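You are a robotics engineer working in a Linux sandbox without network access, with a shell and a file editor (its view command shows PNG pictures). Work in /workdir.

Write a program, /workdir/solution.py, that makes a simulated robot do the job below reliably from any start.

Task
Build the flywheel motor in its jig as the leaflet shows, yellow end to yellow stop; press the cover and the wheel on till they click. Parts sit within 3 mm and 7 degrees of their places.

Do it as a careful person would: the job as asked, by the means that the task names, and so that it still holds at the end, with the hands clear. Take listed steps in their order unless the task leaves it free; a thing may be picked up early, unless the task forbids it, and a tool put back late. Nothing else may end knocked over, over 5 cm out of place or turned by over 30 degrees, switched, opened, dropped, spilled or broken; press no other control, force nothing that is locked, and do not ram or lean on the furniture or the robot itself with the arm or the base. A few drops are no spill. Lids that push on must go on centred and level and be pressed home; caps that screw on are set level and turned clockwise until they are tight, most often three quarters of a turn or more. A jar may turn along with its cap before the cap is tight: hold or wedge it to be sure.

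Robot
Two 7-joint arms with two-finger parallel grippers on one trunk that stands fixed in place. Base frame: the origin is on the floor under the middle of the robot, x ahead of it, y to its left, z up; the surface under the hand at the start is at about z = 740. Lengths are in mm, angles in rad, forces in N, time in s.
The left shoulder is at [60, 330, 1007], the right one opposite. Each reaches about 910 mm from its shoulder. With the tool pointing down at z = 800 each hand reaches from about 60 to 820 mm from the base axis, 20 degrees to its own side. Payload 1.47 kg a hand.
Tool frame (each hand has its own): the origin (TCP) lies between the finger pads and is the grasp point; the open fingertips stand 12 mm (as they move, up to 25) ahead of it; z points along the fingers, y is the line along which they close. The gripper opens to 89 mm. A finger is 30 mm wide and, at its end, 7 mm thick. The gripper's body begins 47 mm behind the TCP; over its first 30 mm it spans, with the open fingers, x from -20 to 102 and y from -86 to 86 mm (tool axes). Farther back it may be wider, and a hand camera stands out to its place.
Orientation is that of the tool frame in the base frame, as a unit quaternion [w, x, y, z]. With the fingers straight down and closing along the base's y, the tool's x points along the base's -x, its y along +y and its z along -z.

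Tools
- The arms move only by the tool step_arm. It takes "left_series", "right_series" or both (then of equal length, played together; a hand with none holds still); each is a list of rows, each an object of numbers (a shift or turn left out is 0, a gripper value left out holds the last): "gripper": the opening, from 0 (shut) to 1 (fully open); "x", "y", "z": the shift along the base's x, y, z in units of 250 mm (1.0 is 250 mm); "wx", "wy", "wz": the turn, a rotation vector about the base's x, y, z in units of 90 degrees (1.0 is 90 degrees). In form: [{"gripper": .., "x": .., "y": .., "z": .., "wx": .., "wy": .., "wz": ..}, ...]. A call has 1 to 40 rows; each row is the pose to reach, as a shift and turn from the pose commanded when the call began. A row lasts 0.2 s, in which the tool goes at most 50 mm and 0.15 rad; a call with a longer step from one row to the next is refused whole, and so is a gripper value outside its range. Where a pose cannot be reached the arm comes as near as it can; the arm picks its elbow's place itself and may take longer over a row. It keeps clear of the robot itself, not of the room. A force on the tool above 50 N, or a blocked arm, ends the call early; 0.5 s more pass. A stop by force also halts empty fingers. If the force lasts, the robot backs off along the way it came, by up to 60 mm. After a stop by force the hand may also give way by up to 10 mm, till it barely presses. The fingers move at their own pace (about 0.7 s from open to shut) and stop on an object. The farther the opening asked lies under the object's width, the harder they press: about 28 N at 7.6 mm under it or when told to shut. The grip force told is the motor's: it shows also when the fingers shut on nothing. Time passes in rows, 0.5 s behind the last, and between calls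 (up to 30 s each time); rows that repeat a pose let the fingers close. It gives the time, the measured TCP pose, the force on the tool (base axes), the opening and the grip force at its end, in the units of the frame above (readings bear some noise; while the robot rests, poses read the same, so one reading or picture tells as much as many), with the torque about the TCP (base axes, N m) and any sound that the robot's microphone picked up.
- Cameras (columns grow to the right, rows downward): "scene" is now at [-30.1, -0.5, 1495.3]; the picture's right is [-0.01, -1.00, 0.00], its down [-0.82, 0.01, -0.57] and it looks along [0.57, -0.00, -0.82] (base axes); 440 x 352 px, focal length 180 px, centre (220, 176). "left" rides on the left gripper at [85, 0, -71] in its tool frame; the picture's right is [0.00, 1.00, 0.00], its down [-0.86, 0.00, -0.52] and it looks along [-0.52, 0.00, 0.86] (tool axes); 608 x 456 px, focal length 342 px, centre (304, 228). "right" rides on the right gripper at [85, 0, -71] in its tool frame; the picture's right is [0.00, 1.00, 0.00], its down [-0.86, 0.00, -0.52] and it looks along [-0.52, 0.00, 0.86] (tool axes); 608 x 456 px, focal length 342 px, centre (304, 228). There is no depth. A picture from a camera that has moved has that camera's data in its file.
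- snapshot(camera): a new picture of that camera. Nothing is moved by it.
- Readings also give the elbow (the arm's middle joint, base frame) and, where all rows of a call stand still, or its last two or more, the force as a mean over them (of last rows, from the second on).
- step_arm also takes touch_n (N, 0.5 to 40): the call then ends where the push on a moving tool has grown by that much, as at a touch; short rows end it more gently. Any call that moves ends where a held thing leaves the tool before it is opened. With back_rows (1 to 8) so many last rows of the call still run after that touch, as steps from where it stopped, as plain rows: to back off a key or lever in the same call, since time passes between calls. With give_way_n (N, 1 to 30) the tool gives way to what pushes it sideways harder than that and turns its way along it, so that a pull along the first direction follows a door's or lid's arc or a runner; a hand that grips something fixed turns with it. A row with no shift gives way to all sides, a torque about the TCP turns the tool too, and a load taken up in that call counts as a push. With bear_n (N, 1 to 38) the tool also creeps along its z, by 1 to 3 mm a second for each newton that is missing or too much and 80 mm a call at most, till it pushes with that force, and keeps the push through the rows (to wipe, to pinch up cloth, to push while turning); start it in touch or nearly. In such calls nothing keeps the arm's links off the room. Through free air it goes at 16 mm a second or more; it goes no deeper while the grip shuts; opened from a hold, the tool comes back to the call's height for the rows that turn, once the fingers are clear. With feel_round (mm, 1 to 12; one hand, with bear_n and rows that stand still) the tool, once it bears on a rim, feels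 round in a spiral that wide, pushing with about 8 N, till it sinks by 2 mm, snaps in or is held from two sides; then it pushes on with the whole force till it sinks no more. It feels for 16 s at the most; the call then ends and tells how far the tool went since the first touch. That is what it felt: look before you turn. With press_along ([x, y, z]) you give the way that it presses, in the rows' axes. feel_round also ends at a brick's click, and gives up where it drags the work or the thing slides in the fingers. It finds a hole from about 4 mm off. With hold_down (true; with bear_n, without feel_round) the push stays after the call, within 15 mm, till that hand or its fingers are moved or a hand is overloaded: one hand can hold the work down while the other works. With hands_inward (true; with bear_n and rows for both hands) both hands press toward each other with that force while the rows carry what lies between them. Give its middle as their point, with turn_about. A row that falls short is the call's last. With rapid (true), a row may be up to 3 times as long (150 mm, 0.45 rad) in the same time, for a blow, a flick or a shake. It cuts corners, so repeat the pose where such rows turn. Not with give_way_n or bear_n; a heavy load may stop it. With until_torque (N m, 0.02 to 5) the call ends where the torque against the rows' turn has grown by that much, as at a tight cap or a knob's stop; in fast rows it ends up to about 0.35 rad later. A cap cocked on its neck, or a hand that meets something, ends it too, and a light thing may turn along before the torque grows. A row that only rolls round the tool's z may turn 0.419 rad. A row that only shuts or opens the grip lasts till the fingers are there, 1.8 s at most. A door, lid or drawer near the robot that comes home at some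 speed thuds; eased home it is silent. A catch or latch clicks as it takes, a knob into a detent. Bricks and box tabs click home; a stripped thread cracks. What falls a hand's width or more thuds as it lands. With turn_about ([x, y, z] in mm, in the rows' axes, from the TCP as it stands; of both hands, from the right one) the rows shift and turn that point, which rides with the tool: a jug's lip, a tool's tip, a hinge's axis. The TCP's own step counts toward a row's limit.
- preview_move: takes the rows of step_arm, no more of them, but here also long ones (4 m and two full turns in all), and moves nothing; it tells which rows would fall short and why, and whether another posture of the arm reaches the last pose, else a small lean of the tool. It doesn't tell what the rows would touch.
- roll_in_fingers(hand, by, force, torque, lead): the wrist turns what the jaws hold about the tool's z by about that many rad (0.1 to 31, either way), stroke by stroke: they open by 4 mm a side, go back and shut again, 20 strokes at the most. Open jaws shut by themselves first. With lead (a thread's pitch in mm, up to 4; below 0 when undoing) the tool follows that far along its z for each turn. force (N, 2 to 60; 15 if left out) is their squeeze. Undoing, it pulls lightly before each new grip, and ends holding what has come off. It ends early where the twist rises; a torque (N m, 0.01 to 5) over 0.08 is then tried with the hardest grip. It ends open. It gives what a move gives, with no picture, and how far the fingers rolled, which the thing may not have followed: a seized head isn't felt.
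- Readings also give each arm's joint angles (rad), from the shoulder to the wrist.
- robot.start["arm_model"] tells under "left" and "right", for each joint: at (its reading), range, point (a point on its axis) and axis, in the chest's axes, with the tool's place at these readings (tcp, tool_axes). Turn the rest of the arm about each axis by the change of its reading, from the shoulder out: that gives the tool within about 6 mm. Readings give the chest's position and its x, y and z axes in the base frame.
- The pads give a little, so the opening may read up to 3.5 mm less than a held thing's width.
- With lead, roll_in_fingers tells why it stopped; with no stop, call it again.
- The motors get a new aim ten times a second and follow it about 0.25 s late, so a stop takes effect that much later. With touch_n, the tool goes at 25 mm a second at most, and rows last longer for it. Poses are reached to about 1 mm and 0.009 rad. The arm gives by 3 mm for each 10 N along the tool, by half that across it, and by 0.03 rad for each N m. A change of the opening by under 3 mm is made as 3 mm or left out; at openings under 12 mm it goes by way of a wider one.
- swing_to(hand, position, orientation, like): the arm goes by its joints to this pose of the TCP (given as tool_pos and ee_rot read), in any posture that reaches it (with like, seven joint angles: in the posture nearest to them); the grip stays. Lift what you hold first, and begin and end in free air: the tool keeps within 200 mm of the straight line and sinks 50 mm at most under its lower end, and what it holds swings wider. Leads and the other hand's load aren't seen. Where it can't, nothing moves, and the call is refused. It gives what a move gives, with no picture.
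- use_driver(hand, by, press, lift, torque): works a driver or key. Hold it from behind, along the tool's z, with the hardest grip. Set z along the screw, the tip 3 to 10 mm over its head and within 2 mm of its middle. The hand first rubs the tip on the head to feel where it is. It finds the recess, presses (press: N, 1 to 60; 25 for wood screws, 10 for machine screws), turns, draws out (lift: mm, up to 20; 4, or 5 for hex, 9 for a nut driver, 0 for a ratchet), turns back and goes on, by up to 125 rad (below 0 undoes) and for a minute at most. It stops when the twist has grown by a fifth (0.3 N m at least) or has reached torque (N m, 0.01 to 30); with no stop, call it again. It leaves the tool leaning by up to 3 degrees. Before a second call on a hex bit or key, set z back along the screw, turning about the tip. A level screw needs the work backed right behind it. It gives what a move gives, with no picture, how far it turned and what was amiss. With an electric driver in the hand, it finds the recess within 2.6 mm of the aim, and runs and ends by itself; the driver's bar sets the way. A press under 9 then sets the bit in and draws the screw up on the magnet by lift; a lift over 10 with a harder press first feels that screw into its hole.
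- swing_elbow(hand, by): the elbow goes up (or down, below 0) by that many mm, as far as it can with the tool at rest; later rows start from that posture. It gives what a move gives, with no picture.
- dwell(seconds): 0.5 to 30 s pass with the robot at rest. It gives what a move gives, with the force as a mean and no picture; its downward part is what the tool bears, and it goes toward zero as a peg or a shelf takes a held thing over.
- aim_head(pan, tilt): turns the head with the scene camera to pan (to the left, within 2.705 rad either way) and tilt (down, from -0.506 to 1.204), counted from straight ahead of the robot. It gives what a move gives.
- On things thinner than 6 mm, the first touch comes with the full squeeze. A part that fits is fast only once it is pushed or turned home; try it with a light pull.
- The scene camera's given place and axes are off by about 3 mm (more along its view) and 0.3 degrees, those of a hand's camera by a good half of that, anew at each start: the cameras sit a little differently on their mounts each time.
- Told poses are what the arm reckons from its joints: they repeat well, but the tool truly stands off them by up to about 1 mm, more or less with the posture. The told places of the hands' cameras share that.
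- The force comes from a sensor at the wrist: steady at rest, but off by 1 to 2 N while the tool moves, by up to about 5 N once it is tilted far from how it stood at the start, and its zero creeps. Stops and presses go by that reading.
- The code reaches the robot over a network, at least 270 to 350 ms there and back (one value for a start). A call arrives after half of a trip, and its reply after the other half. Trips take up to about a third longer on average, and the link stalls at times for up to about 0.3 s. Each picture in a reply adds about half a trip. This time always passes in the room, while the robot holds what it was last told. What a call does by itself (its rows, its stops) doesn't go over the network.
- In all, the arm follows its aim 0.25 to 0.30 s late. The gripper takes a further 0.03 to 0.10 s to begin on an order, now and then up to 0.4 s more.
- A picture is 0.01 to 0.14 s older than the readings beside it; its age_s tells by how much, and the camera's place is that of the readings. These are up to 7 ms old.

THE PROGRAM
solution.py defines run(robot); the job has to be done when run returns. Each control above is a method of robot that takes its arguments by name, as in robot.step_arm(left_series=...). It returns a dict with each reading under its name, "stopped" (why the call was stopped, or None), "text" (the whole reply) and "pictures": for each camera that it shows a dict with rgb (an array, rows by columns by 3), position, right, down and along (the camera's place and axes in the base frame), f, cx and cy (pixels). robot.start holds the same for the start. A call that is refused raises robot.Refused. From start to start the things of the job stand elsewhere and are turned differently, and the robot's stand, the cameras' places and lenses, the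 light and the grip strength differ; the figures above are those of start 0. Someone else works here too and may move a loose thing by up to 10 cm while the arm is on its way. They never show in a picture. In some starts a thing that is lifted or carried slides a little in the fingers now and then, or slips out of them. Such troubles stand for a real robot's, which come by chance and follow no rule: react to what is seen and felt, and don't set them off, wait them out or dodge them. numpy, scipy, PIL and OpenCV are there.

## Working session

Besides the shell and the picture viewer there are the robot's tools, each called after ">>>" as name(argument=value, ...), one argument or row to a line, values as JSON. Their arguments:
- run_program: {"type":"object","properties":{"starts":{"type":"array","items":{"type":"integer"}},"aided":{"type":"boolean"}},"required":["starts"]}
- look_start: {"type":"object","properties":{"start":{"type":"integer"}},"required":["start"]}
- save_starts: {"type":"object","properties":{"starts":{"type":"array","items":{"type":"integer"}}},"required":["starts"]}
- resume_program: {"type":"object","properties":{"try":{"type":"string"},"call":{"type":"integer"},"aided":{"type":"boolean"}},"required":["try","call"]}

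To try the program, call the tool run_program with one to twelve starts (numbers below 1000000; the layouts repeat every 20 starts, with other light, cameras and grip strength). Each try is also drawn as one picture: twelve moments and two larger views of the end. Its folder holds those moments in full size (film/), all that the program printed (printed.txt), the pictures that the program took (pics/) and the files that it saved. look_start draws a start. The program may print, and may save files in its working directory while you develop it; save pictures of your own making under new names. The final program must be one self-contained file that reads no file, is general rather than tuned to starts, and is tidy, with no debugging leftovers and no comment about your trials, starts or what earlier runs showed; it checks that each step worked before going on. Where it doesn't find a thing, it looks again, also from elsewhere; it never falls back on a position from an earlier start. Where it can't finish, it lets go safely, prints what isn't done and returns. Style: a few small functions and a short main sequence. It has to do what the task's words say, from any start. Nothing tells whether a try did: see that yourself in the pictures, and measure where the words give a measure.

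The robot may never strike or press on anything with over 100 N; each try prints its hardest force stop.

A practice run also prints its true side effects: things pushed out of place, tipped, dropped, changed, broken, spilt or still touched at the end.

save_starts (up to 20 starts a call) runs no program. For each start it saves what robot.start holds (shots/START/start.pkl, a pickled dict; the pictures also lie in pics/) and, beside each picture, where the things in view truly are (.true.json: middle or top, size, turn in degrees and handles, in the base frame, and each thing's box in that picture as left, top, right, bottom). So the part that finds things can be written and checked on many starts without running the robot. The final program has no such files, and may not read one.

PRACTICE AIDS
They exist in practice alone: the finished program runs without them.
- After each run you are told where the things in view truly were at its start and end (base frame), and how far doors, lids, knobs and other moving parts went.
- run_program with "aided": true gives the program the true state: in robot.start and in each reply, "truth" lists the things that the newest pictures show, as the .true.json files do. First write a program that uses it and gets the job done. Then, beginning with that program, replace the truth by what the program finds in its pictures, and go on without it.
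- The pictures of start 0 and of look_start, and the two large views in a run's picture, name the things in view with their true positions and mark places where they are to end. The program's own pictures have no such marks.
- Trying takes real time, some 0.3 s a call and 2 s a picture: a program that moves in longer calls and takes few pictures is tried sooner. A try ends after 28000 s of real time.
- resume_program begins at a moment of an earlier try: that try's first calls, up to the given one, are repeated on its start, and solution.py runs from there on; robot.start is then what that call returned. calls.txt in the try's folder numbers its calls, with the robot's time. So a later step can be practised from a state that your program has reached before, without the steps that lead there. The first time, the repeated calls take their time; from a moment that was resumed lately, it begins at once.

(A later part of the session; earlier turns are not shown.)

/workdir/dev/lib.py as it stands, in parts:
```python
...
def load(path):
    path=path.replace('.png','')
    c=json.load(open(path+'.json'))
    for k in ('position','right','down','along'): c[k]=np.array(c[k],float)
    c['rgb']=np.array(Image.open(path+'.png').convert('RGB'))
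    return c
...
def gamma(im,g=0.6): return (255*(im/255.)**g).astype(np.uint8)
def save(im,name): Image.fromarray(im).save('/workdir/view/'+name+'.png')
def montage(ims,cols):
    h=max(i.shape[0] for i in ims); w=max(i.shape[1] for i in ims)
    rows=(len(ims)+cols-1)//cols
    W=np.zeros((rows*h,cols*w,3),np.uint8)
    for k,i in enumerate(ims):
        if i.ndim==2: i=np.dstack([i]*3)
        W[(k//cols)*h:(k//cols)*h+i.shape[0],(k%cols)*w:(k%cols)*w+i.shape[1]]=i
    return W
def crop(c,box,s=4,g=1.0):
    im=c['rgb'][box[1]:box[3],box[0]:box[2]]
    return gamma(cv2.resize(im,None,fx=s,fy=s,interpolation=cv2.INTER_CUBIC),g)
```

>>> run_program(
  starts=[2],
)

```text
start 2: the program ran to its end; ended at 132 s after 85 calls; force stops 0; side effects: none; picture: runs/004_start2/film.png
truly, at the start (base frame, mm): motor case middle [579.0, 129.0, 755.0], turned 26.0 degrees; flywheel middle [440.0, -279.0, 751.0], turned -71.0 degrees; double gear middle [461.0, -335.0, 750.0], turned -31.0 degrees; double gear middle [376.0, -303.0, 750.0], turned 9.0 degrees; drive gear middle [477.0, -393.0, 757.0], turned 49.0 degrees; collar middle [393.0, -355.0, 750.0], turned -71.0 degrees; motor cover middle [400.0, 77.0, 756.0], turned -21.0 degrees; road wheel middle [413.0, -411.0, 751.0], turned -71.0 degrees; gear tray middle [428.0, -346.0, 748.0], turned -71.0 degrees; leaflet middle [761.0, -206.0, 873.0], turned -104.0 degrees
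truly, at the end (base frame, mm): motor case middle [579.0, 129.0, 755.0], turned 26.0 degrees; flywheel middle [440.0, -279.0, 751.0], turned -71.0 degrees; double gear middle [461.0, -335.0, 750.0], turned -31.0 degrees; double gear middle [376.0, -303.0, 750.0], turned 9.0 degrees; drive gear middle [477.0, -393.0, 757.0], turned 49.0 degrees; collar middle [393.0, -355.0, 750.0], turned -71.0 degrees; motor cover middle [400.0, 77.0, 756.0], turned -21.0 degrees; road wheel middle [413.0, -411.0, 751.0], turned -71.0 degrees; gear tray middle [428.0, -346.0, 748.0], turned -71.0 degrees; leaflet middle [761.0, -206.0, 873.0], turned -104.0 degrees
 t 120.6 p [ 504.9 -127.3  854.1] yaw -90.2 F [0.0, -0.5, -0.1] T [0.06, -0.01, 0.0] op 88.7 0.1 el [117.1, -177.9, 1257.0] q [1.513, 0.483, -1.166, 2.103, 0.569, 0.913, -1.545] None
   cam in tool [ 85.   -0.  -69.8] in base off [-0.  -0.  -0.2] ['stopped', 'text', 'taken', 'pictures']
[ 440.  -361.5  854.2] right t 123.5 p [ 439.8 -361.2  854.2] yaw -90.0 F [0.5, -0.2, 0.5] T [0.03, 0.07, 0.01] op 88.7 0.0 el [87.1, -249.0, 1292.0] q [1.855, 0.304, -1.934, 2.508, 0.401, 0.789, -1.958] None
   cam in tool [ 85.1   0.6 -69.2] in base off [ 0.6  0.1 -0.8] ['stopped', 'text', 'taken', 'pictures']
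[ 440.  -316.4  849.3] right t 125.9 p [ 440.3 -316.1  849.5] yaw -89.8 F [-0.2, -1.0, -0.2] T [0.13, -0.04, 0.01] op 88.7 0.0 el [63.9, -149.0, 1243.0] q [1.845, 0.639, -1.609, 2.473, 0.284, 0.815, -1.587] None
   cam in tool [ 85.2   0.3 -69.1] in base off [ 0.3 -0.2 -0.9] ['stopped', 'text', 'taken', 'pictures']
[ 406.4 -350.   849.3] right t 129.7 p [ 408.5 -347.3  848.3] yaw -5.0 F [0.3, 0.2, 0.1] T [-0.02, 0.06, -0.01] op 88.7 0.0 el [-2.0, -316.0, 1298.0] q [3.011, 0.389, -3.03, 3.005, 0.01, 0.091, -3.081] None
   cam in tool [ 84.9   0.2 -69.7] in base off [ 0.2  0.2 -0.2] ['stopped', 'text', 'taken', 'pictures']
[ 451.5 -350.   854.2] right t 131.7 p [ 419.4 -345.4  849.8] yaw -4.2 F [0.0, 0.2, 0.3] T [-0.02, 0.02, 0.0] op 88.7 0.1 el [15.0, -318.2, 1301.0] q [3.005, 0.333, -3.026, 2.885, -0.012, 0.262, -3.074] None
   cam in tool [ 85.   -0.3 -69.9] in base off [ 0.  -0.3 -0.1] ['stopped', 'text', 'taken', 'pictures']
time_s: 131.7
left_tool_pos: [449.9, 229.1, 949.6]
left_ee_rot: [0.003, 0.002, 1.0, 0.001]
left_wrist_force: [-0.1, -0.2, 0.1]
left_torque: [0.03, 0.0, 0.0]
left_opening: 88.7
left_grasp_force: 0.0
left_joint angles: [0.553, -0.213, -0.283, 2.311, -0.073, 1.033, -2.831]
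left_elbow: [56.9, 349.0, 1304.1]
right_tool_pos: [419.4, -345.4, 849.8]
right_ee_rot: [0.163, 0.038, 0.986, -0.018]
right_wrist_force: [0.0, 0.2, 0.3]
right_torque: [-0.02, 0.02, 0.0]
right_opening: 88.7
right_grasp_force: 0.1
right_joint angles: [3.005, 0.333, -3.026, 2.885, -0.012, 0.262, -3.074]
right_elbow: [15.0, -318.2, 1301.0]
right hand out of reach, approached as far as the arm can: row 2 (row 2: joint 1, 3, 7 at its end (1 is at the shoulder); short by 11.0 mm and 0.122 rad)
right joints allow a turn about the tool's z of: [6.283, 0.0]
chest position: [0.1, -0.1, 1006.8]
chest axes: [[1.0, 0.0, 0.0], [0.0, 1.0, 0.0], [0.0, 0.0, 1.0]]
head pan, tilt: [-0.159, 0.843]
```

```bash
cd /workdir; cut -c1-260 runs/004_start2/printed.txt | sed "s/\['stopped.*//" | head -130; ls runs/004_start2
```

```text
   cam in tool [ 84.8  -0.1 -69.5] in base off [ 0.2 -0.1 -0.5] 
   cam in tool [ 83.7   0.8 -70.4] in base off [1.3 0.8 0.4] 
[450 230 800] left t 3.1 p [450.5 230.3 800. ] yaw -0.0 F [0.1, -0.4, 0.4] T [0.05, 0.03, 0.0] op 88.7 0.1 el [135.0, 309.1, 1294.2] q [0.335, 0.089, -0.086, 2.487, 0.017, 0.567, -2.904] None
[450 230 775] left t 4.7 p [449.3 230.1 774.7] yaw 0.0 F [0.0, -0.1, 0.3] T [0.02, 0.01, 0.0] op 88.7 0.1 el [153.9, 302.0, 1288.3] q [0.332, 0.157, -0.079, 2.499, 0.026, 0.487, -2.909] None
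   cam in tool [ 83.6   0.4 -70.5] in base off [1.4 0.4 0.5] 
[450 230 745] left t 9.7 p [450.7 229.4 752.4] yaw 0.0 F [-0.1, 0.0, 0.6] T [0.0, 0.02, 0.0] op 88.7 0.3 el [173.0, 296.0, 1280.1] q [0.325, 0.229, -0.068, 2.494, 0.038, 0.419, -2.918] stopped in row 18 (left hand): the force on the tool changed by as much as 
touch 89 left t 11.1 p [450.7 229.4 752.4] yaw 0.0 F [-0.1, -0.2, 0.3] T [0.02, 0.0, 0.0] op 88.7 0.0 el [172.0, 295.9, 1279.8] q [0.325, 0.229, -0.068, 2.494, 0.038, 0.419, -2.918] None
[450 230 775] left t 12.8 p [449.  230.7 774.9] yaw 0.0 F [0.0, -0.5, -0.1] T [0.08, 0.02, 0.0] op 69.7 0.0 el [154.1, 303.1, 1288.0] q [0.323, 0.157, -0.07, 2.499, 0.024, 0.487, -2.909] None
   cam in tool [ 83.6   0.5 -70. ] in base off [1.4 0.5 0. ] 
[450 230 745] left t 16.9 p [450.3 230.1 758.8] yaw 0.0 F [0.2, -0.2, 0.2] T [0.03, 0.02, 0.0] op 69.7 0.2 el [167.1, 298.1, 1283.1] q [0.318, 0.208, -0.063, 2.496, 0.031, 0.44, -2.915] stopped in row 13 (left hand): the force on the tool changed by as much as
touch 70 left t 18.3 p [450.2 230.1 758.8] yaw 0.0 F [0.2, -0.2, 0.2] T [0.03, 0.03, 0.0] op 69.7 0.1 el [167.1, 298.1, 1283.1] q [0.318, 0.208, -0.063, 2.496, 0.031, 0.44, -2.915] None
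[450 230 775] left t 20.0 p [449.8 230.3 775. ] yaw 0.0 F [0.1, 0.0, -0.2] T [0.0, 0.03, 0.0] op 54.7 0.0 el [153.1, 302.9, 1288.0] q [0.318, 0.154, -0.065, 2.505, 0.021, 0.476, -2.906] None
   cam in tool [ 83.9   0.4 -70.2] in base off [1.1 0.4 0.2] 
[450 230 745] left t 23.6 p [450.  230.1 762.2] yaw 0.0 F [0.1, -0.4, 0.4] T [0.06, 0.01, 0.01] op 54.7 0.2 el [164.0, 300.0, 1284.0] q [0.314, 0.194, -0.059, 2.505, 0.024, 0.438, -2.909] stopped in row 11 (left hand): the force on the tool changed by as much 
touch 55 left t 25.0 p [449.9 230.2 762.2] yaw 0.0 F [0.0, -0.3, 0.4] T [0.07, 0.01, 0.01] op 54.7 0.1 el [163.0, 299.9, 1284.0] q [0.314, 0.194, -0.059, 2.505, 0.026, 0.436, -2.909] None
[450 230 775] left t 26.7 p [449.4 230.2 775.1] yaw 0.0 F [0.1, -0.2, 0.1] T [0.02, 0.02, 0.0] op 46.9 0.1 el [154.1, 303.0, 1288.1] q [0.312, 0.157, -0.059, 2.498, 0.019, 0.49, -2.906] None
   cam in tool [ 83.3   0.6 -70.3] in base off [1.7 0.6 0.3] 
[450 230 745] left t 30.3 p [449.7 229.8 763.4] yaw 0.0 F [0.2, -0.1, 0.5] T [0.04, 0.03, 0.0] op 46.9 0.0 el [163.0, 300.1, 1285.1] q [0.309, 0.192, -0.054, 2.498, 0.024, 0.454, -2.908] stopped in row 10 (left hand): the force on the tool changed by as much a
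touch 47 left t 31.7 p [449.8 229.7 763.4] yaw 0.0 F [0.0, -0.2, 0.3] T [0.04, 0.02, 0.0] op 46.9 0.0 el [163.0, 300.1, 1285.1] q [0.311, 0.194, -0.054, 2.498, 0.024, 0.454, -2.908] None
[450 230 775] left t 33.4 p [450.5 230.4 774.7] yaw 0.0 F [0.2, -0.2, 0.2] T [0.04, 0.03, 0.0] op 34.7 0.1 el [155.0, 303.0, 1288.2] q [0.307, 0.161, -0.056, 2.494, 0.019, 0.489, -2.906] None
   cam in tool [ 83.9   0.6 -70.4] in base off [1.1 0.6 0.4] 
[450 230 745] left t 36.5 p [450.4 229.8 764.7] yaw 0.0 F [0.0, -0.3, 0.6] T [0.05, 0.03, 0.0] op 34.7 0.2 el [162.9, 300.0, 1284.9] q [0.305, 0.19, -0.052, 2.496, 0.023, 0.459, -2.908] stopped in row 9 (left hand): the force on the tool changed by as much as 
touch 35 left t 37.9 p [450.5 229.8 764.8] yaw 0.0 F [0.2, -0.3, 0.3] T [0.04, 0.04, 0.01] op 34.7 0.1 el [162.9, 300.0, 1284.9] q [0.305, 0.19, -0.052, 2.494, 0.023, 0.459, -2.906] None
[450 230 775] left t 39.7 p [449.6 229.9 774.6] yaw 0.0 F [0.1, -0.2, -0.1] T [0.05, 0.02, 0.01] op 24.8 0.1 el [154.0, 303.0, 1287.9] q [0.305, 0.159, -0.052, 2.498, 0.017, 0.489, -2.902] None
   cam in tool [ 84.    0.5 -70.5] in base off [1.  0.5 0.5] 
[450 230 745] left t 42.8 p [449.6 229.7 765.3] yaw 0.0 F [0.3, -0.2, 0.2] T [0.03, 0.05, 0.01] op 24.8 0.0 el [162.0, 301.1, 1285.2] q [0.302, 0.187, -0.049, 2.498, 0.021, 0.459, -2.906] stopped in row 8 (left hand): the force on the tool changed by as much a
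touch 25 left t 44.2 p [449.8 229.8 765.3] yaw 0.0 F [0.1, -0.2, 0.2] T [0.04, 0.03, 0.01] op 24.8 0.0 el [162.0, 301.1, 1285.2] q [0.302, 0.187, -0.049, 2.498, 0.021, 0.459, -2.906] None
[450 230 775] left t 45.9 p [449.5 229.9 774.7] yaw 0.0 F [0.1, 0.0, 0.0] T [0.01, 0.02, 0.0] op 15.0 0.2 el [154.0, 302.9, 1287.9] q [0.302, 0.159, -0.049, 2.498, 0.016, 0.489, -2.902] None
   cam in tool [ 83.8   0.6 -70.4] in base off [1.2 0.6 0.4] 
[450 230 745] left t 49.0 p [450.3 229.8 765.2] yaw 0.0 F [0.2, -0.4, 0.2] T [0.06, 0.04, 0.0] op 15.0 0.1 el [162.0, 301.0, 1285.0] q [0.298, 0.188, -0.045, 2.496, 0.019, 0.461, -2.904] stopped in row 8 (left hand): the force on the tool changed by as much as
touch 15 left t 50.4 p [450.4 229.8 765.2] yaw 0.0 F [0.2, -0.3, 0.3] T [0.05, 0.04, 0.0] op 15.0 0.1 el [162.0, 301.0, 1285.0] q [0.298, 0.188, -0.045, 2.494, 0.019, 0.461, -2.904] None
[450 230 775] left t 52.1 p [449.6 229.9 775. ] yaw 0.0 F [0.1, -0.3, -0.2] T [0.05, 0.02, 0.0] op 11.9 0.0 el [153.0, 303.8, 1288.8] q [0.298, 0.154, -0.045, 2.505, 0.014, 0.476, -2.901] None
   cam in tool [ 84.    0.8 -70.3] in base off [1.  0.8 0.3] 
[450 230 745] left t 55.3 p [449.9 229.9 765.5] yaw 0.0 F [0.1, 0.1, 0.8] T [0.02, 0.04, 0.01] op 11.9 0.0 el [161.2, 300.8, 1285.0] q [0.297, 0.183, -0.042, 2.505, 0.016, 0.447, -2.901] stopped in row 9 (left hand): the force on the tool changed by as much as
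touch 12 left t 56.7 p [449.9 229.9 765.5] yaw 0.0 F [0.0, -0.2, 0.5] T [0.03, 0.04, 0.0] op 11.9 0.1 el [161.2, 300.8, 1285.0] q [0.297, 0.183, -0.042, 2.505, 0.016, 0.447, -2.901] None
[450 230 775] left t 58.4 p [450.2 230.4 775.1] yaw 0.0 F [-0.2, -0.2, 0.1] T [0.03, -0.02, 0.0] op 6.1 0.0 el [153.9, 303.1, 1288.0] q [0.298, 0.159, -0.045, 2.494, 0.005, 0.492, -2.894] None
   cam in tool [ 83.5   0.7 -70.4] in base off [1.5 0.7 0.4] 
[450 230 745] left t 61.5 p [450.2 230.3 765. ] yaw 0.0 F [0.0, -0.4, 0.5] T [0.06, 0.01, 0.0] op 6.1 0.1 el [163.0, 300.9, 1285.1] q [0.295, 0.188, -0.042, 2.494, 0.007, 0.463, -2.894] stopped in row 8 (left hand): the force on the tool changed by as much as 
touch 6 left t 62.8 p [450.3 230.3 765. ] yaw 0.0 F [0.2, -0.3, 0.2] T [0.05, 0.03, 0.01] op 6.1 0.0 el [163.0, 300.9, 1285.1] q [0.295, 0.19, -0.042, 2.494, 0.007, 0.463, -2.894] None
[450 230 775] left t 64.5 p [449.6 230.3 775. ] yaw 0.0 F [0.1, -0.2, 0.1] T [0.04, 0.02, 0.0] op 0.0 22.3 el [154.0, 303.9, 1288.1] q [0.288, 0.155, -0.038, 2.499, 0.021, 0.485, -2.909] None
   cam in tool [ 83.6   0.7 -70.3] in base off [1.4 0.7 0.3] 
[450 230 745] left t 67.9 p [450.1 230.1 764.4] yaw 0.0 F [0.3, -0.3, 0.3] T [0.03, 0.06, 0.0] op 0.0 22.6 el [163.0, 302.1, 1285.0] q [0.286, 0.188, -0.035, 2.499, 0.023, 0.454, -2.911] stopped in row 9 (left hand): the force on the tool changed by as much as
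touch 0 left t 69.3 p [450.2 230.1 764.4] yaw 0.0 F [0.3, 0.0, 0.3] T [0.01, 0.05, 0.01] op 0.0 22.2 el [163.0, 302.1, 1285.0] q [0.286, 0.188, -0.035, 2.499, 0.023, 0.454, -2.911] None
[450 230 900] left t 71.0 p [449.6 229.8 899.5] yaw -0.1 F [0.1, -0.3, -0.3] T [0.05, 0.03, 0.01] op 88.7 0.1 el [72.9, 328.0, 1304.0] q [0.284, -0.134, -0.031, 2.395, -0.009, 0.883, -2.885] None
[598.1 138.3 831.2] left t 73.1 p [598.1 137.8 831. ] yaw 26.1 F [-0.2, 0.1, 0.0] T [-0.01, -0.03, 0.0] op 88.7 0.0 el [233.8, 267.0, 1239.9] q [0.353, 0.494, -0.01, 1.778, 0.002, 0.874, -2.344] None
   cam in tool [ 83.5   0.3 -70.8] in base off [1.2 0.9 0.8] 
[585.9 149.  831.2] left t 75.9 p [585.7 149.5 832.1] yaw 71.0 F [0.1, -0.2, 0.0] T [0.04, 0.01, 0.0] op 88.7 0.2 el [216.9, 257.0, 1249.1] q [0.487, 0.447, -0.173, 1.859, 0.096, 0.841, -1.634] None
   cam in tool [ 83.7  -1.  -70.6] in base off [1.3 0.9 0.6] 
[569.7 148.1 831.2] left t 78.8 p [570.5 148.5 830.8] yaw 115.8 F [0.2, -0.4, 0.1] T [0.06, 0.05, 0.01] op 88.7 0.2 el [204.1, 249.0, 1254.1] q [0.602, 0.417, -0.284, 1.922, 0.155, 0.824, -0.885] None
   cam in tool [ 85.   -1.2 -70.7] in base off [1.1 0.5 0.7] 
[582.4 122.  833.5] left t 81.1 p [581.5 121.4 833.4] yaw 116.2 F [0.2, 0.1, -0.1] T [0.01, 0.04, 0.02] op 88.7 0.0 el [243.1, 197.9, 1201.0] q [0.7, 0.689, -0.318, 1.471, -0.021, 1.276, -0.682] None
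   cam in tool [ 85.   -1.8 -70.8] in base off [1.7 0.6 0.8] 
[559.  135.9 831.2] left t 84.2 p [559.3 136.3 831.7] yaw 161.1 F [0.0, -0.4, 0.0] T [0.07, 0.01, 0.0] op 88.7 0.0 el [193.1, 232.8, 1255.0] q [0.763, 0.421, -0.428, 1.941, 0.236, 0.833, -0.124] None
   cam in tool [ 86.3  -0.7 -70.3] in base off [1.5 0.3 0.3] 
[559.9 119.7 831.2] left t 87.2 p [560.3 119.6 831. ] yaw -154.3 F [0.0, -0.1, -0.1] T [0.02, 0.02, 0.0] op 88.7 0.1 el [189.1, 210.2, 1246.8] q [0.909, 0.476, -0.565, 1.901, 0.326, 0.862, 0.625] None
   cam in tool [ 86.5  -0.1 -70.5] in base off [1.3 0.7 0.5] 
[450 130 900] left t 91.4 p [449.8 130.1 900.1] yaw 100.2 F [1.0, 0.0, 0.2] T [-0.01, 0.11, 0.0] op 88.7 0.1 el [102.9, 310.8, 1301.1] q [0.843, -0.021, -0.368, 2.267, -0.009, 0.895, -0.915] None
[380.2  84.6 846.2] left t 94.1 p [380.1  84.2 845.7] yaw 158.8 F [0.0, 0.0, 0.0] T [0.01, 0.02, 0.01] op 88.7 0.1 el [97.1, 304.2, 1300.9] q [0.885, -0.026, -0.23, 2.454, -0.012, 0.714, 0.295] None
   cam in tool [ 86.1  -1.4 -70.7] in base off [1.5 0.9 0.7] 
[391.4  96.4 846.2] left t 97.0 p [391.5  96.5 846.3] yaw 114.4 F [0.0, -0.2, -0.1] T [0.04, 0.0, 0.0] op 88.7 0.0 el [99.1, 304.0, 1301.1] q [0.857, -0.021, -0.243, 2.449, -0.009, 0.714, -0.524] None
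   cam in tool [ 84.9  -1.2 -70.3] in base off [1.1 0.6 0.3] 
[407.6  96.8 846.2] left t 99.8 p [407.9  97.3 846.4] yaw 68.6 F [-0.4, -0.2, 0.1] T [0.03, -0.04, 0.0] op 88.7 0.0 el [106.9, 297.0, 1298.7] q [0.826, 0.019, -0.237, 2.402, 0.007, 0.721, -1.36] None
   cam in tool [ 83.9  -1.  -70.5] in base off [1.4 0.6 0.5] 
[397.2  69.7 848.5] left t 102.1 p [397.2  68.9 848.6] yaw 69.4 F [0.1, 0.1, -0.1] T [0.0, 0.03, 0.0] op 88.7 0.1 el [119.9, 260.2, 1290.1] q [0.949, 0.14, -0.154, 2.239, -0.363, 0.948, -0.895] None
   cam in tool [ 84.   -1.2 -69.9] in base off [1.5 0.5 0.2] 
[421.2  77.  846.2] left t 105.7 p [421.1  77.6 846.4] yaw -0.2 F [0.1, -0.3, 0.2] T [0.04, 0.01, 0.01] op 88.7 0.1 el [121.1, 284.0, 1295.0] q [0.733, 0.082, -0.126, 2.323, 0.021, 0.733, -2.553] None
   cam in tool [ 83.9   0.7 -70.2] in base off [1.1 0.7 0.2] 
[450 230 950] left t 108.9 p [449.6 229.8 949.9] yaw -0.2 F [0.0, -0.2, -0.1] T [0.03, 0.0, 0.0] op 88.7 0.1 el [56.1, 348.8, 1304.0] q [0.553, -0.215, -0.284, 2.313, -0.073, 1.033, -2.831] None
[ 450 -250  950] right t 110.3 p [ 449.8 -250.   949.3] yaw -0.0 F [0.6, -0.5, 0.2] T [0.08, 0.08, 0.0] op 88.7 0.1 el [77.1, -429.0, 1286.9] q [1.286, -0.41, -0.99, 2.306, -0.384, 1.107, -2.621] None
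[ 516.5 -115.   854.2] right t 112.3 p [ 517.2 -114.7  854.8] yaw -0.1 F [0.1, -0.2, 0.1] T [0.03, 0.03, -0.01] op 88.7 0.0 el [138.0, -200.1, 1263.0] q [1.312, 0.41, -0.935, 2.049, 0.426, 0.88, -3.0] None
   cam in tool [ 85.3  -0.9 -69.7] in base off [-0.3 -0.9 -0.3] 
[ 480.2 -115.   851.9] right t 114.5 p [ 480.  -115.2  851.9] yaw 0.3 F [0.4, 0.3, -0.1] T [-0.04, 0.05, -0.01] op 88.7 0.0 el [97.1, -267.0, 1296.0] q [1.792, 0.131, -1.279, 2.487, -0.14, 0.314, -2.485] None
   cam in tool [ 85.   -0.1 -69.9] in base off [ 0.  -0.1 -0.1] 
[ 513.2 -123.2  854.2] right t 117.7 p [ 512.8 -123.   854.3] yaw -45.2 F [0.2, -0.4, 0.2] T [0.06, 0.04, -0.01] op 88.7 0.0 el [135.0, -197.0, 1263.1] q [1.349, 0.421, -0.988, 2.061, 0.452, 0.901, -2.246] None
   cam in tool [ 84.7  -0.2 -69.7] in base off [ 0.  -0.4 -0.3] 
[ 505.  -126.5  854.2] right t 120.6 p [ 504.9 -127.3  854.1] yaw -90.2 F [0.0, -0.5, -0.1] T [0.06, -0.01, 0.0] op 88.7 0.1 el [117.1, -177.9, 1257.0] q [1.513, 0.483, -1.166, 2.103, 0.569, 0.913, -1.545] None
   cam in tool [ 85.   -0.  -69.8] in base off [-0.  -0.  -0.2] 
[ 440.  -361.5  854.2] right t 123.5 p [ 439.8 -361.2  854.2] yaw -90.0 F [0.5, -0.2, 0.5] T [0.03, 0.07, 0.01] op 88.7 0.0 el [87.1, -249.0, 1292.0] q [1.855, 0.304, -1.934, 2.508, 0.401, 0.789, -1.958] None
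   cam in tool [ 85.1   0.6 -69.2] in base off [ 0.6  0.1 -0.8] 
[ 440.  -316.4  849.3] right t 125.9 p [ 440.3 -316.1  849.5] yaw -89.8 F [-0.2, -1.0, -0.2] T [0.13, -0.04, 0.01] op 88.7 0.0 el [63.9, -149.0, 1243.0] q [1.845, 0.639, -1.609, 2.473, 0.284, 0.815, -1.587] None
   cam in tool [ 85.2   0.3 -69.1] in base off [ 0.3 -0.2 -0.9] 
[ 406.4 -350.   849.3] right t 129.7 p [ 408.5 -347.3  848.3] yaw -5.0 F [0.3, 0.2, 0.1] T [-0.02, 0.06, -0.01] op 88.7 0.0 el [-2.0, -316.0, 1298.0] q [3.011, 0.389, -3.03, 3.005, 0.01, 0.091, -3.081] None
   cam in tool [ 84.9   0.2 -69.7] in base off [ 0.2  0.2 -0.2] 
[ 451.5 -350.   854.2] right t 131.7 p [ 419.4 -345.4  849.8] yaw -4.2 F [0.0, 0.2, 0.3] T [-0.02, 0.02, 0.0] op 88.7 0.1 el [15.0, -318.2, 1301.0] q [3.005, 0.333, -3.026, 2.885, -0.012, 0.262, -3.074] None
   cam in tool [ 85.   -0.3 -69.9] in base off [ 0.  -0.3 -0.1] 
time_s: 131.7
left_tool_pos: [449.9, 229.1, 949.6]
left_ee_rot: [0.003, 0.002, 1.0, 0.001]
left_wrist_force: [-0.1, -0.2, 0.1]
left_torque: [0.03, 0.0, 0.0]
left_opening: 88.7
left_grasp_force: 0.0
left_joint angles: [0.553, -0.213, -0.283, 2.311, -0.073, 1.033, -2.831]
left_elbow: [56.9, 349.0, 1304.1]
right_tool_pos: [419.4, -345.4, 849.8]
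right_ee_rot: [0.163, 0.038, 0.986, -0.018]
right_wrist_force: [0.0, 0.2, 0.3]
right_torque: [-0.02, 0.02, 0.0]
right_opening: 88.7
right_grasp_force: 0.1
right_joint angles: [3.005, 0.333, -3.026, 2.885, -0.012, 0.262, -3.074]
right_elbow: [15.0, -318.2, 1301.0]
right hand out of reach, approached as far as the arm can: row 2 (row 2: joint 1, 3, 7 at its end (1 is at the shoulder); short by 11.0 mm and 0.122 rad)
right joints allow a turn about the tool's z of: [6.283, 0.0]
chest position: [0.1, -0.1, 1006.8]
chest axes: [[1.0, 0.0, 0.0], [0.0, 1.0, 0.0], [0.0, 0.0, 1.0]]
head pan, tilt: [-0.159, 0.843]
calls.txt
film
film.png
log.pkl
pics
printed.txt
solution.py
```

```bash
cd /workdir/dev; cat > t3.py <<'EOF'
from lib import *
LOG=pickle.load(open('/workdir/runs/004_start2/log.pkl','rb'))
for i,c in enumerate(LOG): print(i,c['tag'],c['side'],c['opening'])
save(montage([gamma(LOG[i]['rgb'],0.7) for i in (2,4,6,8,9,11)],3),'a')
save(montage([gamma(LOG[i]['rgb'],0.7) for i in range(12,21)],3),'b')
save(montage([gamma(LOG[i]['rgb'],0.7) for i in range(22,31)],3),'c')
EOF
python3 t3.py
```

```text
0 open right 88.7
1 open left 88.7
2 op89 left 88.7
3 op70 left 69.7
4 op55 left 54.7
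5 op47 left 46.9
6 op35 left 34.7
7 op25 left 24.8
8 op15 left 15.0
9 op12 left 11.9
10 op6 left 6.1
11 op0 left 0.0
12 case left 88.7
13 case left 88.7
14 case left 88.7
15 case left 88.7
16 case left 88.7
17 case left 88.7
18 cover left 88.7
19 cover left 88.7
20 cover left 88.7
21 cover left 88.7
22 cover left 88.7
23 jig right 88.7
24 jig right 88.7
25 jig right 88.7
26 jig right 88.7
27 tray right 88.7
28 tray right 88.7
29 tray right 88.7
30 tray right 88.7
```

View /workdir/view/a.png

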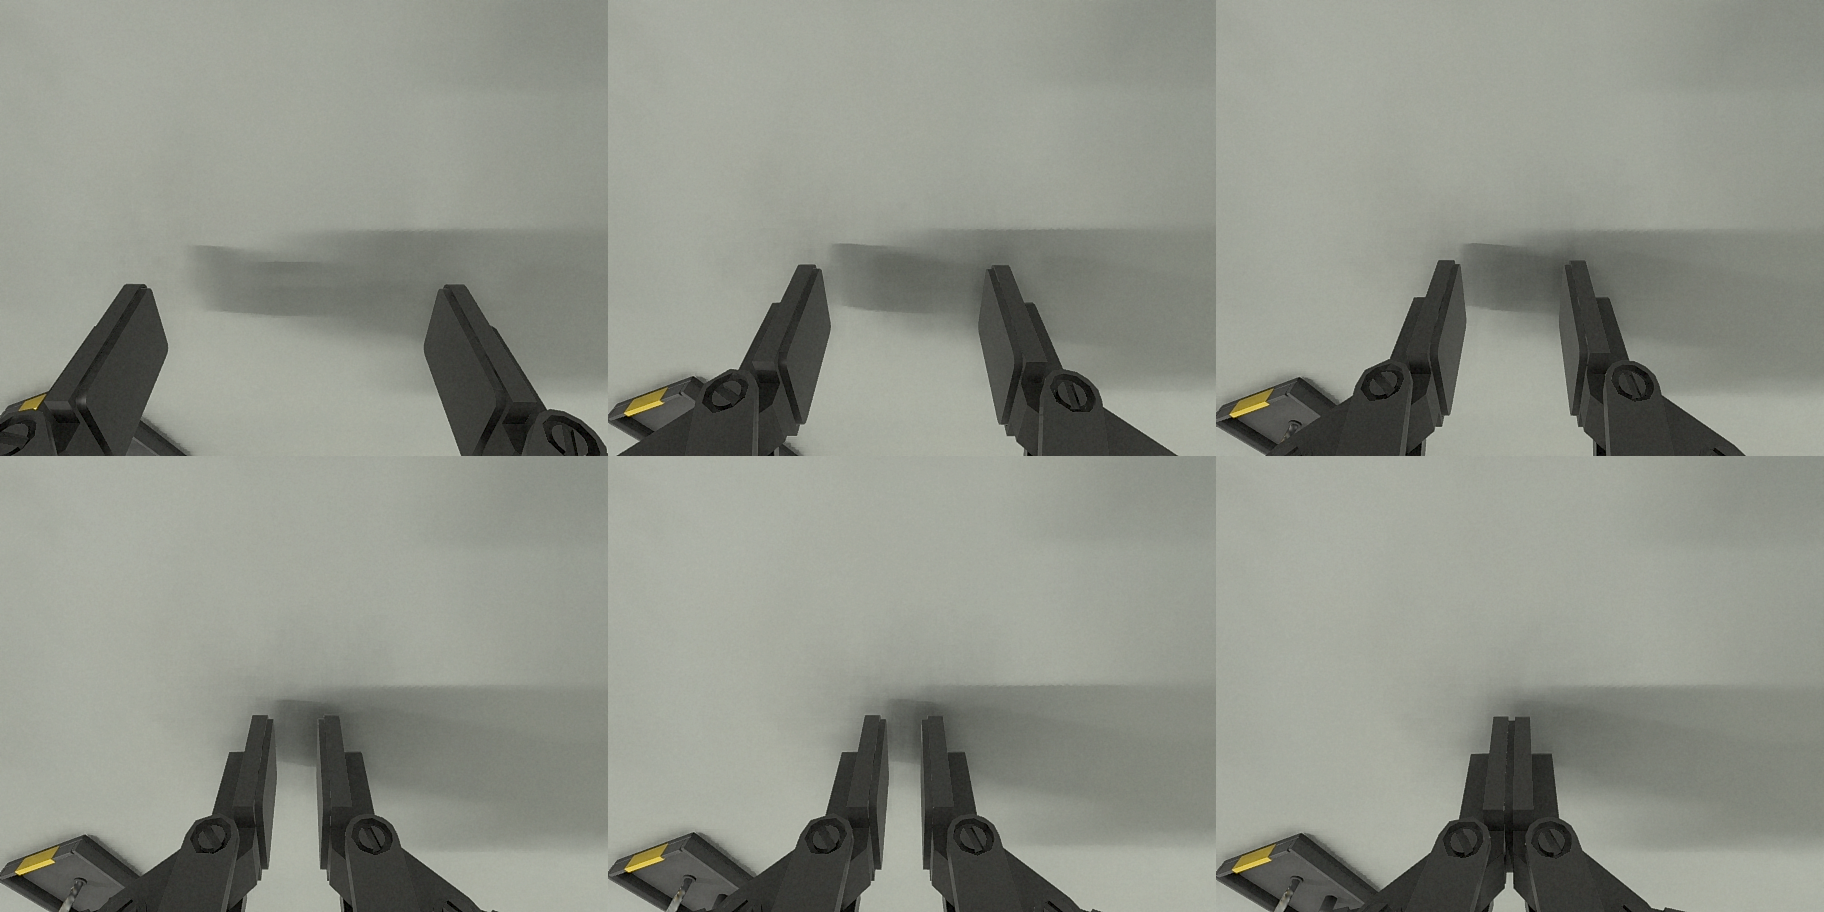

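View /workdir/view/b.png

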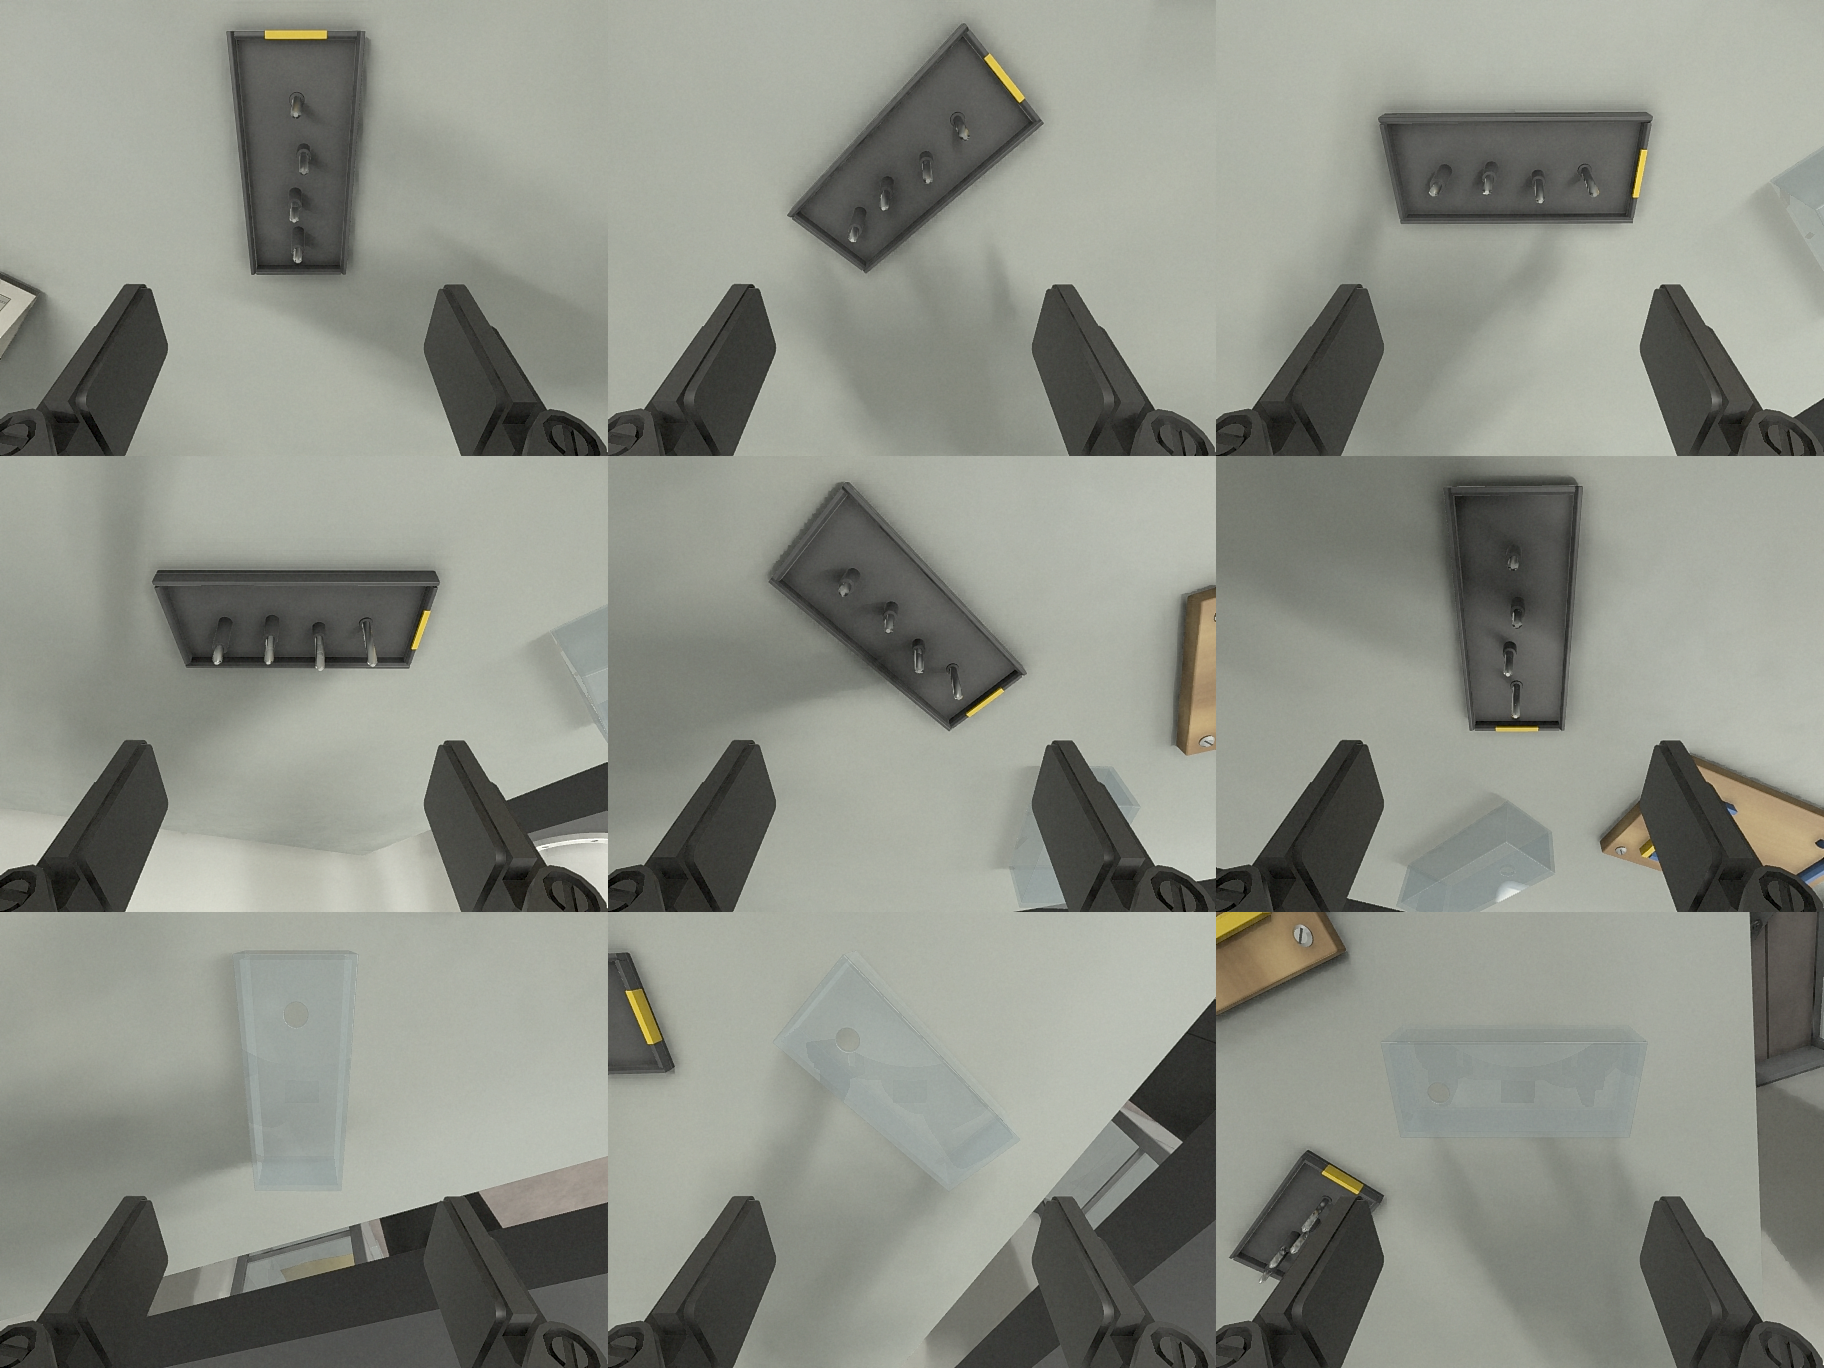

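View /workdir/view/c.png

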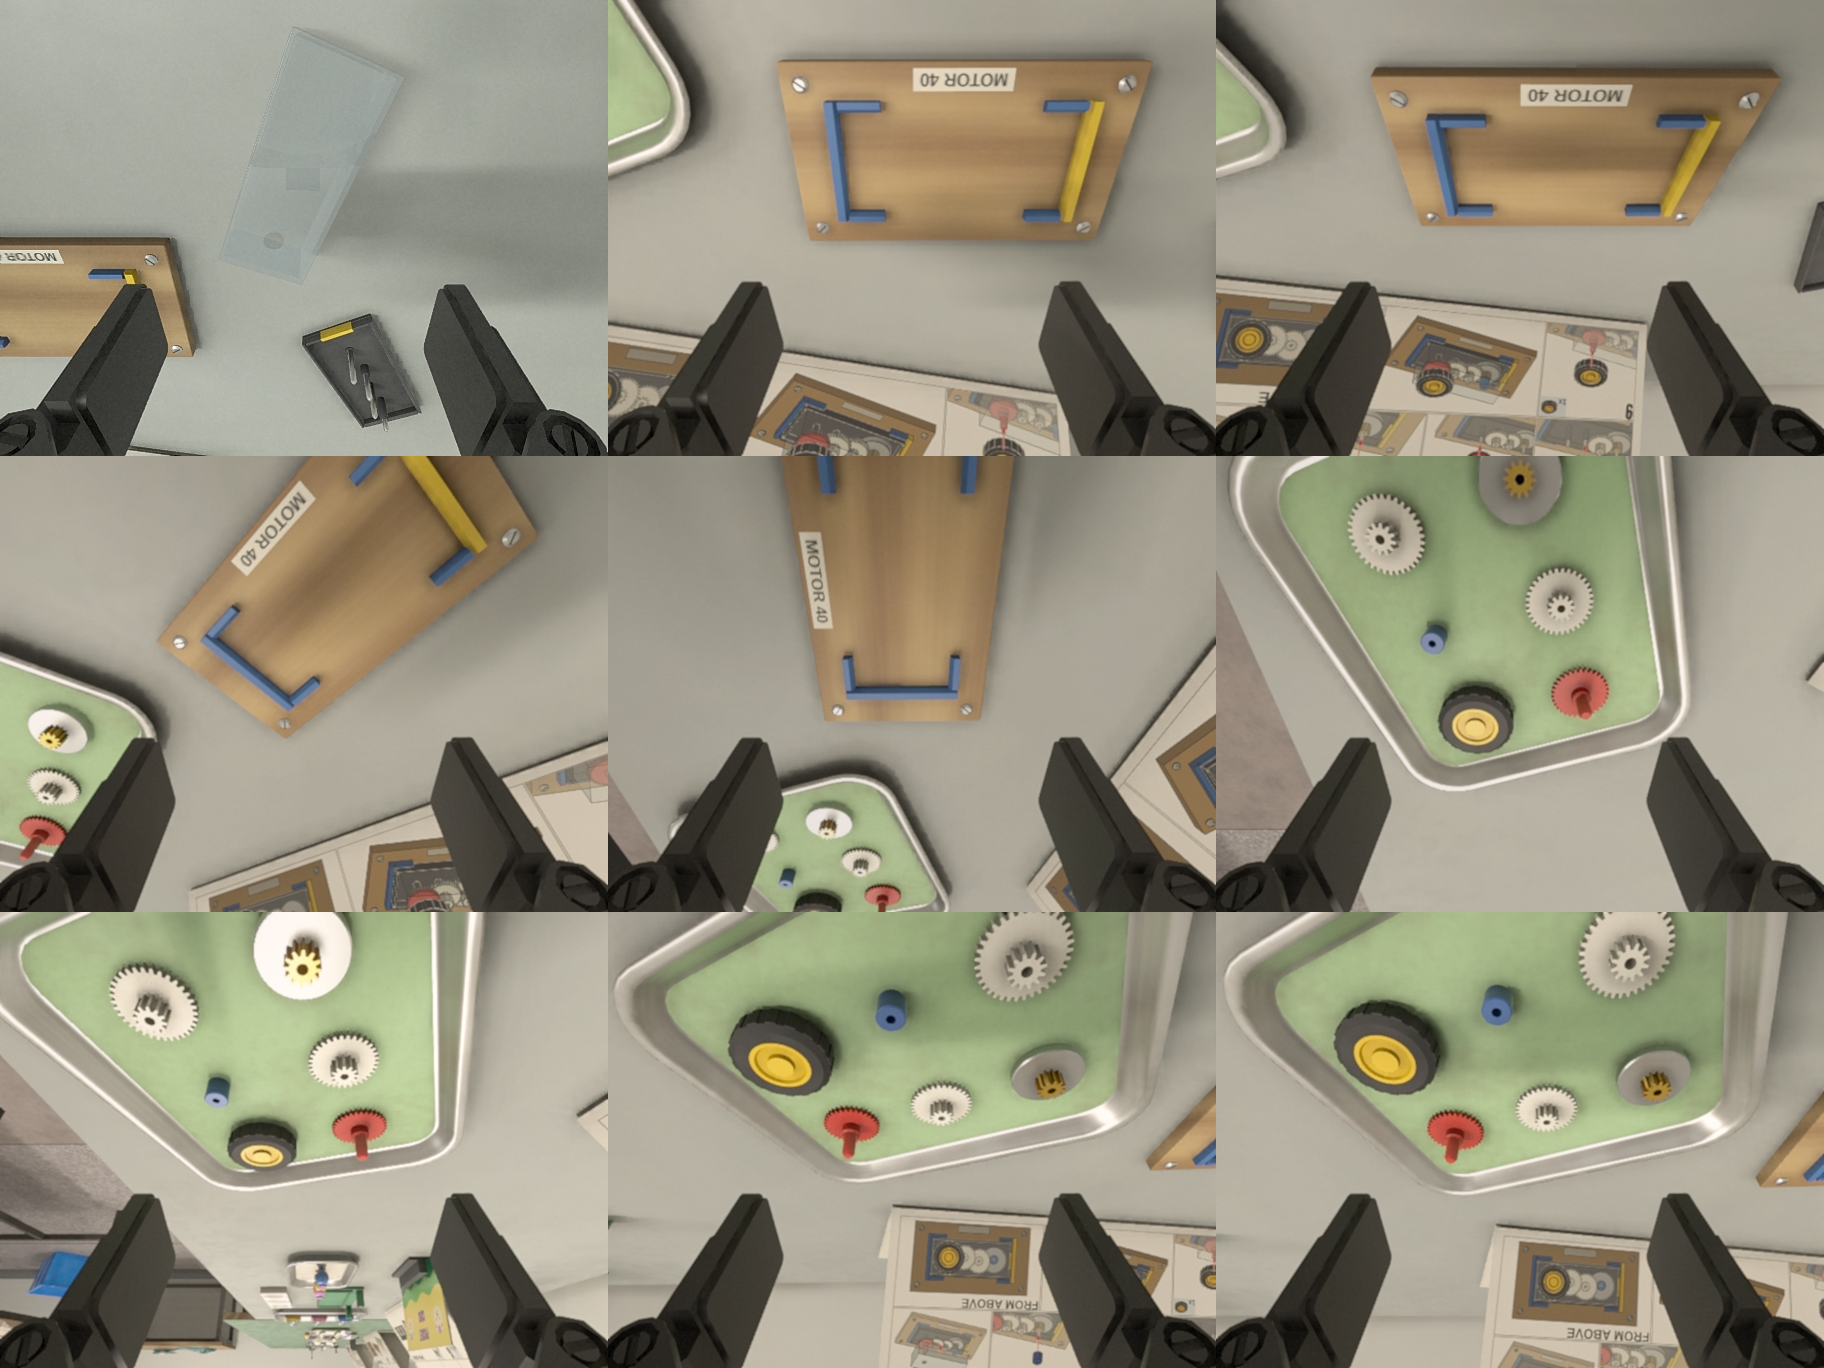

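>>> save_starts(
  starts=[20,21,22,23,24,25,26,27,28,29,30,31,32,33,34,35,36,37,38,39],
)

```text
shots/20: start.pkl, pics/000_scene.true.json, pics/000_right.true.json, pics/000_left.true.json
shots/21: start.pkl, pics/000_scene.true.json, pics/000_right.true.json, pics/000_left.true.json
shots/22: start.pkl, pics/000_scene.true.json, pics/000_right.true.json, pics/000_left.true.json
shots/23: start.pkl, pics/000_scene.true.json, pics/000_right.true.json, pics/000_left.true.json
shots/24: start.pkl, pics/000_scene.true.json, pics/000_right.true.json, pics/000_left.true.json
shots/25: start.pkl, pics/000_scene.true.json, pics/000_right.true.json, pics/000_left.true.json
shots/26: start.pkl, pics/000_scene.true.json, pics/000_right.true.json, pics/000_left.true.json
shots/27: start.pkl, pics/000_scene.true.json, pics/000_right.true.json, pics/000_left.true.json
shots/28: start.pkl, pics/000_scene.true.json, pics/000_right.true.json, pics/000_left.true.json
shots/29: start.pkl, pics/000_scene.true.json, pics/000_right.true.json, pics/000_left.true.json
shots/30: start.pkl, pics/000_scene.true.json, pics/000_right.true.json, pics/000_left.true.json
shots/31: start.pkl, pics/000_scene.true.json, pics/000_right.true.json, pics/000_left.true.json
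shots/32: start.pkl, pics/000_scene.true.json, pics/000_right.true.json, pics/000_left.true.json
shots/33: start.pkl, pics/000_scene.true.json, pics/000_right.true.json, pics/000_left.true.json
shots/34: start.pkl, pics/000_scene.true.json, pics/000_right.true.json, pics/000_left.true.json
shots/35: start.pkl, pics/000_scene.true.json, pics/000_right.true.json, pics/000_left.true.json
shots/36: start.pkl, pics/000_scene.true.json, pics/000_right.true.json, pics/000_left.true.json
shots/37: start.pkl, pics/000_scene.true.json, pics/000_right.true.json, pics/000_left.true.json
shots/38: start.pkl, pics/000_scene.true.json, pics/000_right.true.json, pics/000_left.true.json
shots/39: start.pkl, pics/000_scene.true.json, pics/000_right.true.json, pics/000_left.true.json
```

>>> save_starts(
  starts=[40,41,42,43,44,45,46,47,48,49,50,51,52,53,54,55,56,57,58,59],
)

```text
shots/40: start.pkl, pics/000_scene.true.json, pics/000_right.true.json, pics/000_left.true.json
shots/41: start.pkl, pics/000_scene.true.json, pics/000_right.true.json, pics/000_left.true.json
shots/42: start.pkl, pics/000_scene.true.json, pics/000_right.true.json, pics/000_left.true.json
shots/43: start.pkl, pics/000_scene.true.json, pics/000_right.true.json, pics/000_left.true.json
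shots/44: start.pkl, pics/000_scene.true.json, pics/000_right.true.json, pics/000_left.true.json
shots/45: start.pkl, pics/000_scene.true.json, pics/000_right.true.json, pics/000_left.true.json
shots/46: start.pkl, pics/000_scene.true.json, pics/000_right.true.json, pics/000_left.true.json
shots/47: start.pkl, pics/000_scene.true.json, pics/000_right.true.json, pics/000_left.true.json
shots/48: start.pkl, pics/000_scene.true.json, pics/000_right.true.json, pics/000_left.true.json
shots/49: start.pkl, pics/000_scene.true.json, pics/000_right.true.json, pics/000_left.true.json
shots/50: start.pkl, pics/000_scene.true.json, pics/000_right.true.json, pics/000_left.true.json
shots/51: start.pkl, pics/000_scene.true.json, pics/000_right.true.json, pics/000_left.true.json
shots/52: start.pkl, pics/000_scene.true.json, pics/000_right.true.json, pics/000_left.true.json
shots/53: start.pkl, pics/000_scene.true.json, pics/000_right.true.json, pics/000_left.true.json
shots/54: start.pkl, pics/000_scene.true.json, pics/000_right.true.json, pics/000_left.true.json
shots/55: start.pkl, pics/000_scene.true.json, pics/000_right.true.json, pics/000_left.true.json
shots/56: start.pkl, pics/000_scene.true.json, pics/000_right.true.json, pics/000_left.true.json
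shots/57: start.pkl, pics/000_scene.true.json, pics/000_right.true.json, pics/000_left.true.json
shots/58: start.pkl, pics/000_scene.true.json, pics/000_right.true.json, pics/000_left.true.json
shots/59: start.pkl, pics/000_scene.true.json, pics/000_right.true.json, pics/000_left.true.json
```

```bash
cd /workdir/dev; cat > t4.py <<'EOF'
from lib import *
LOG=pickle.load(open('/workdir/runs/004_start2/log.pkl','rb'))
c=LOG[2]
im=crop(c,(40,270,200,456),6,0.5)
for x in range(40,200,10):
    for y in range(270,456,10):
        cv2.drawMarker(im,((x-40)*6,(y-270)*6),(255,0,0) if x%50 or y%50 else (0,255,0),cv2.MARKER_CROSS,5,1)
save(im,'a')
EOF
python3 t4.py
```

```text
(no output)
```

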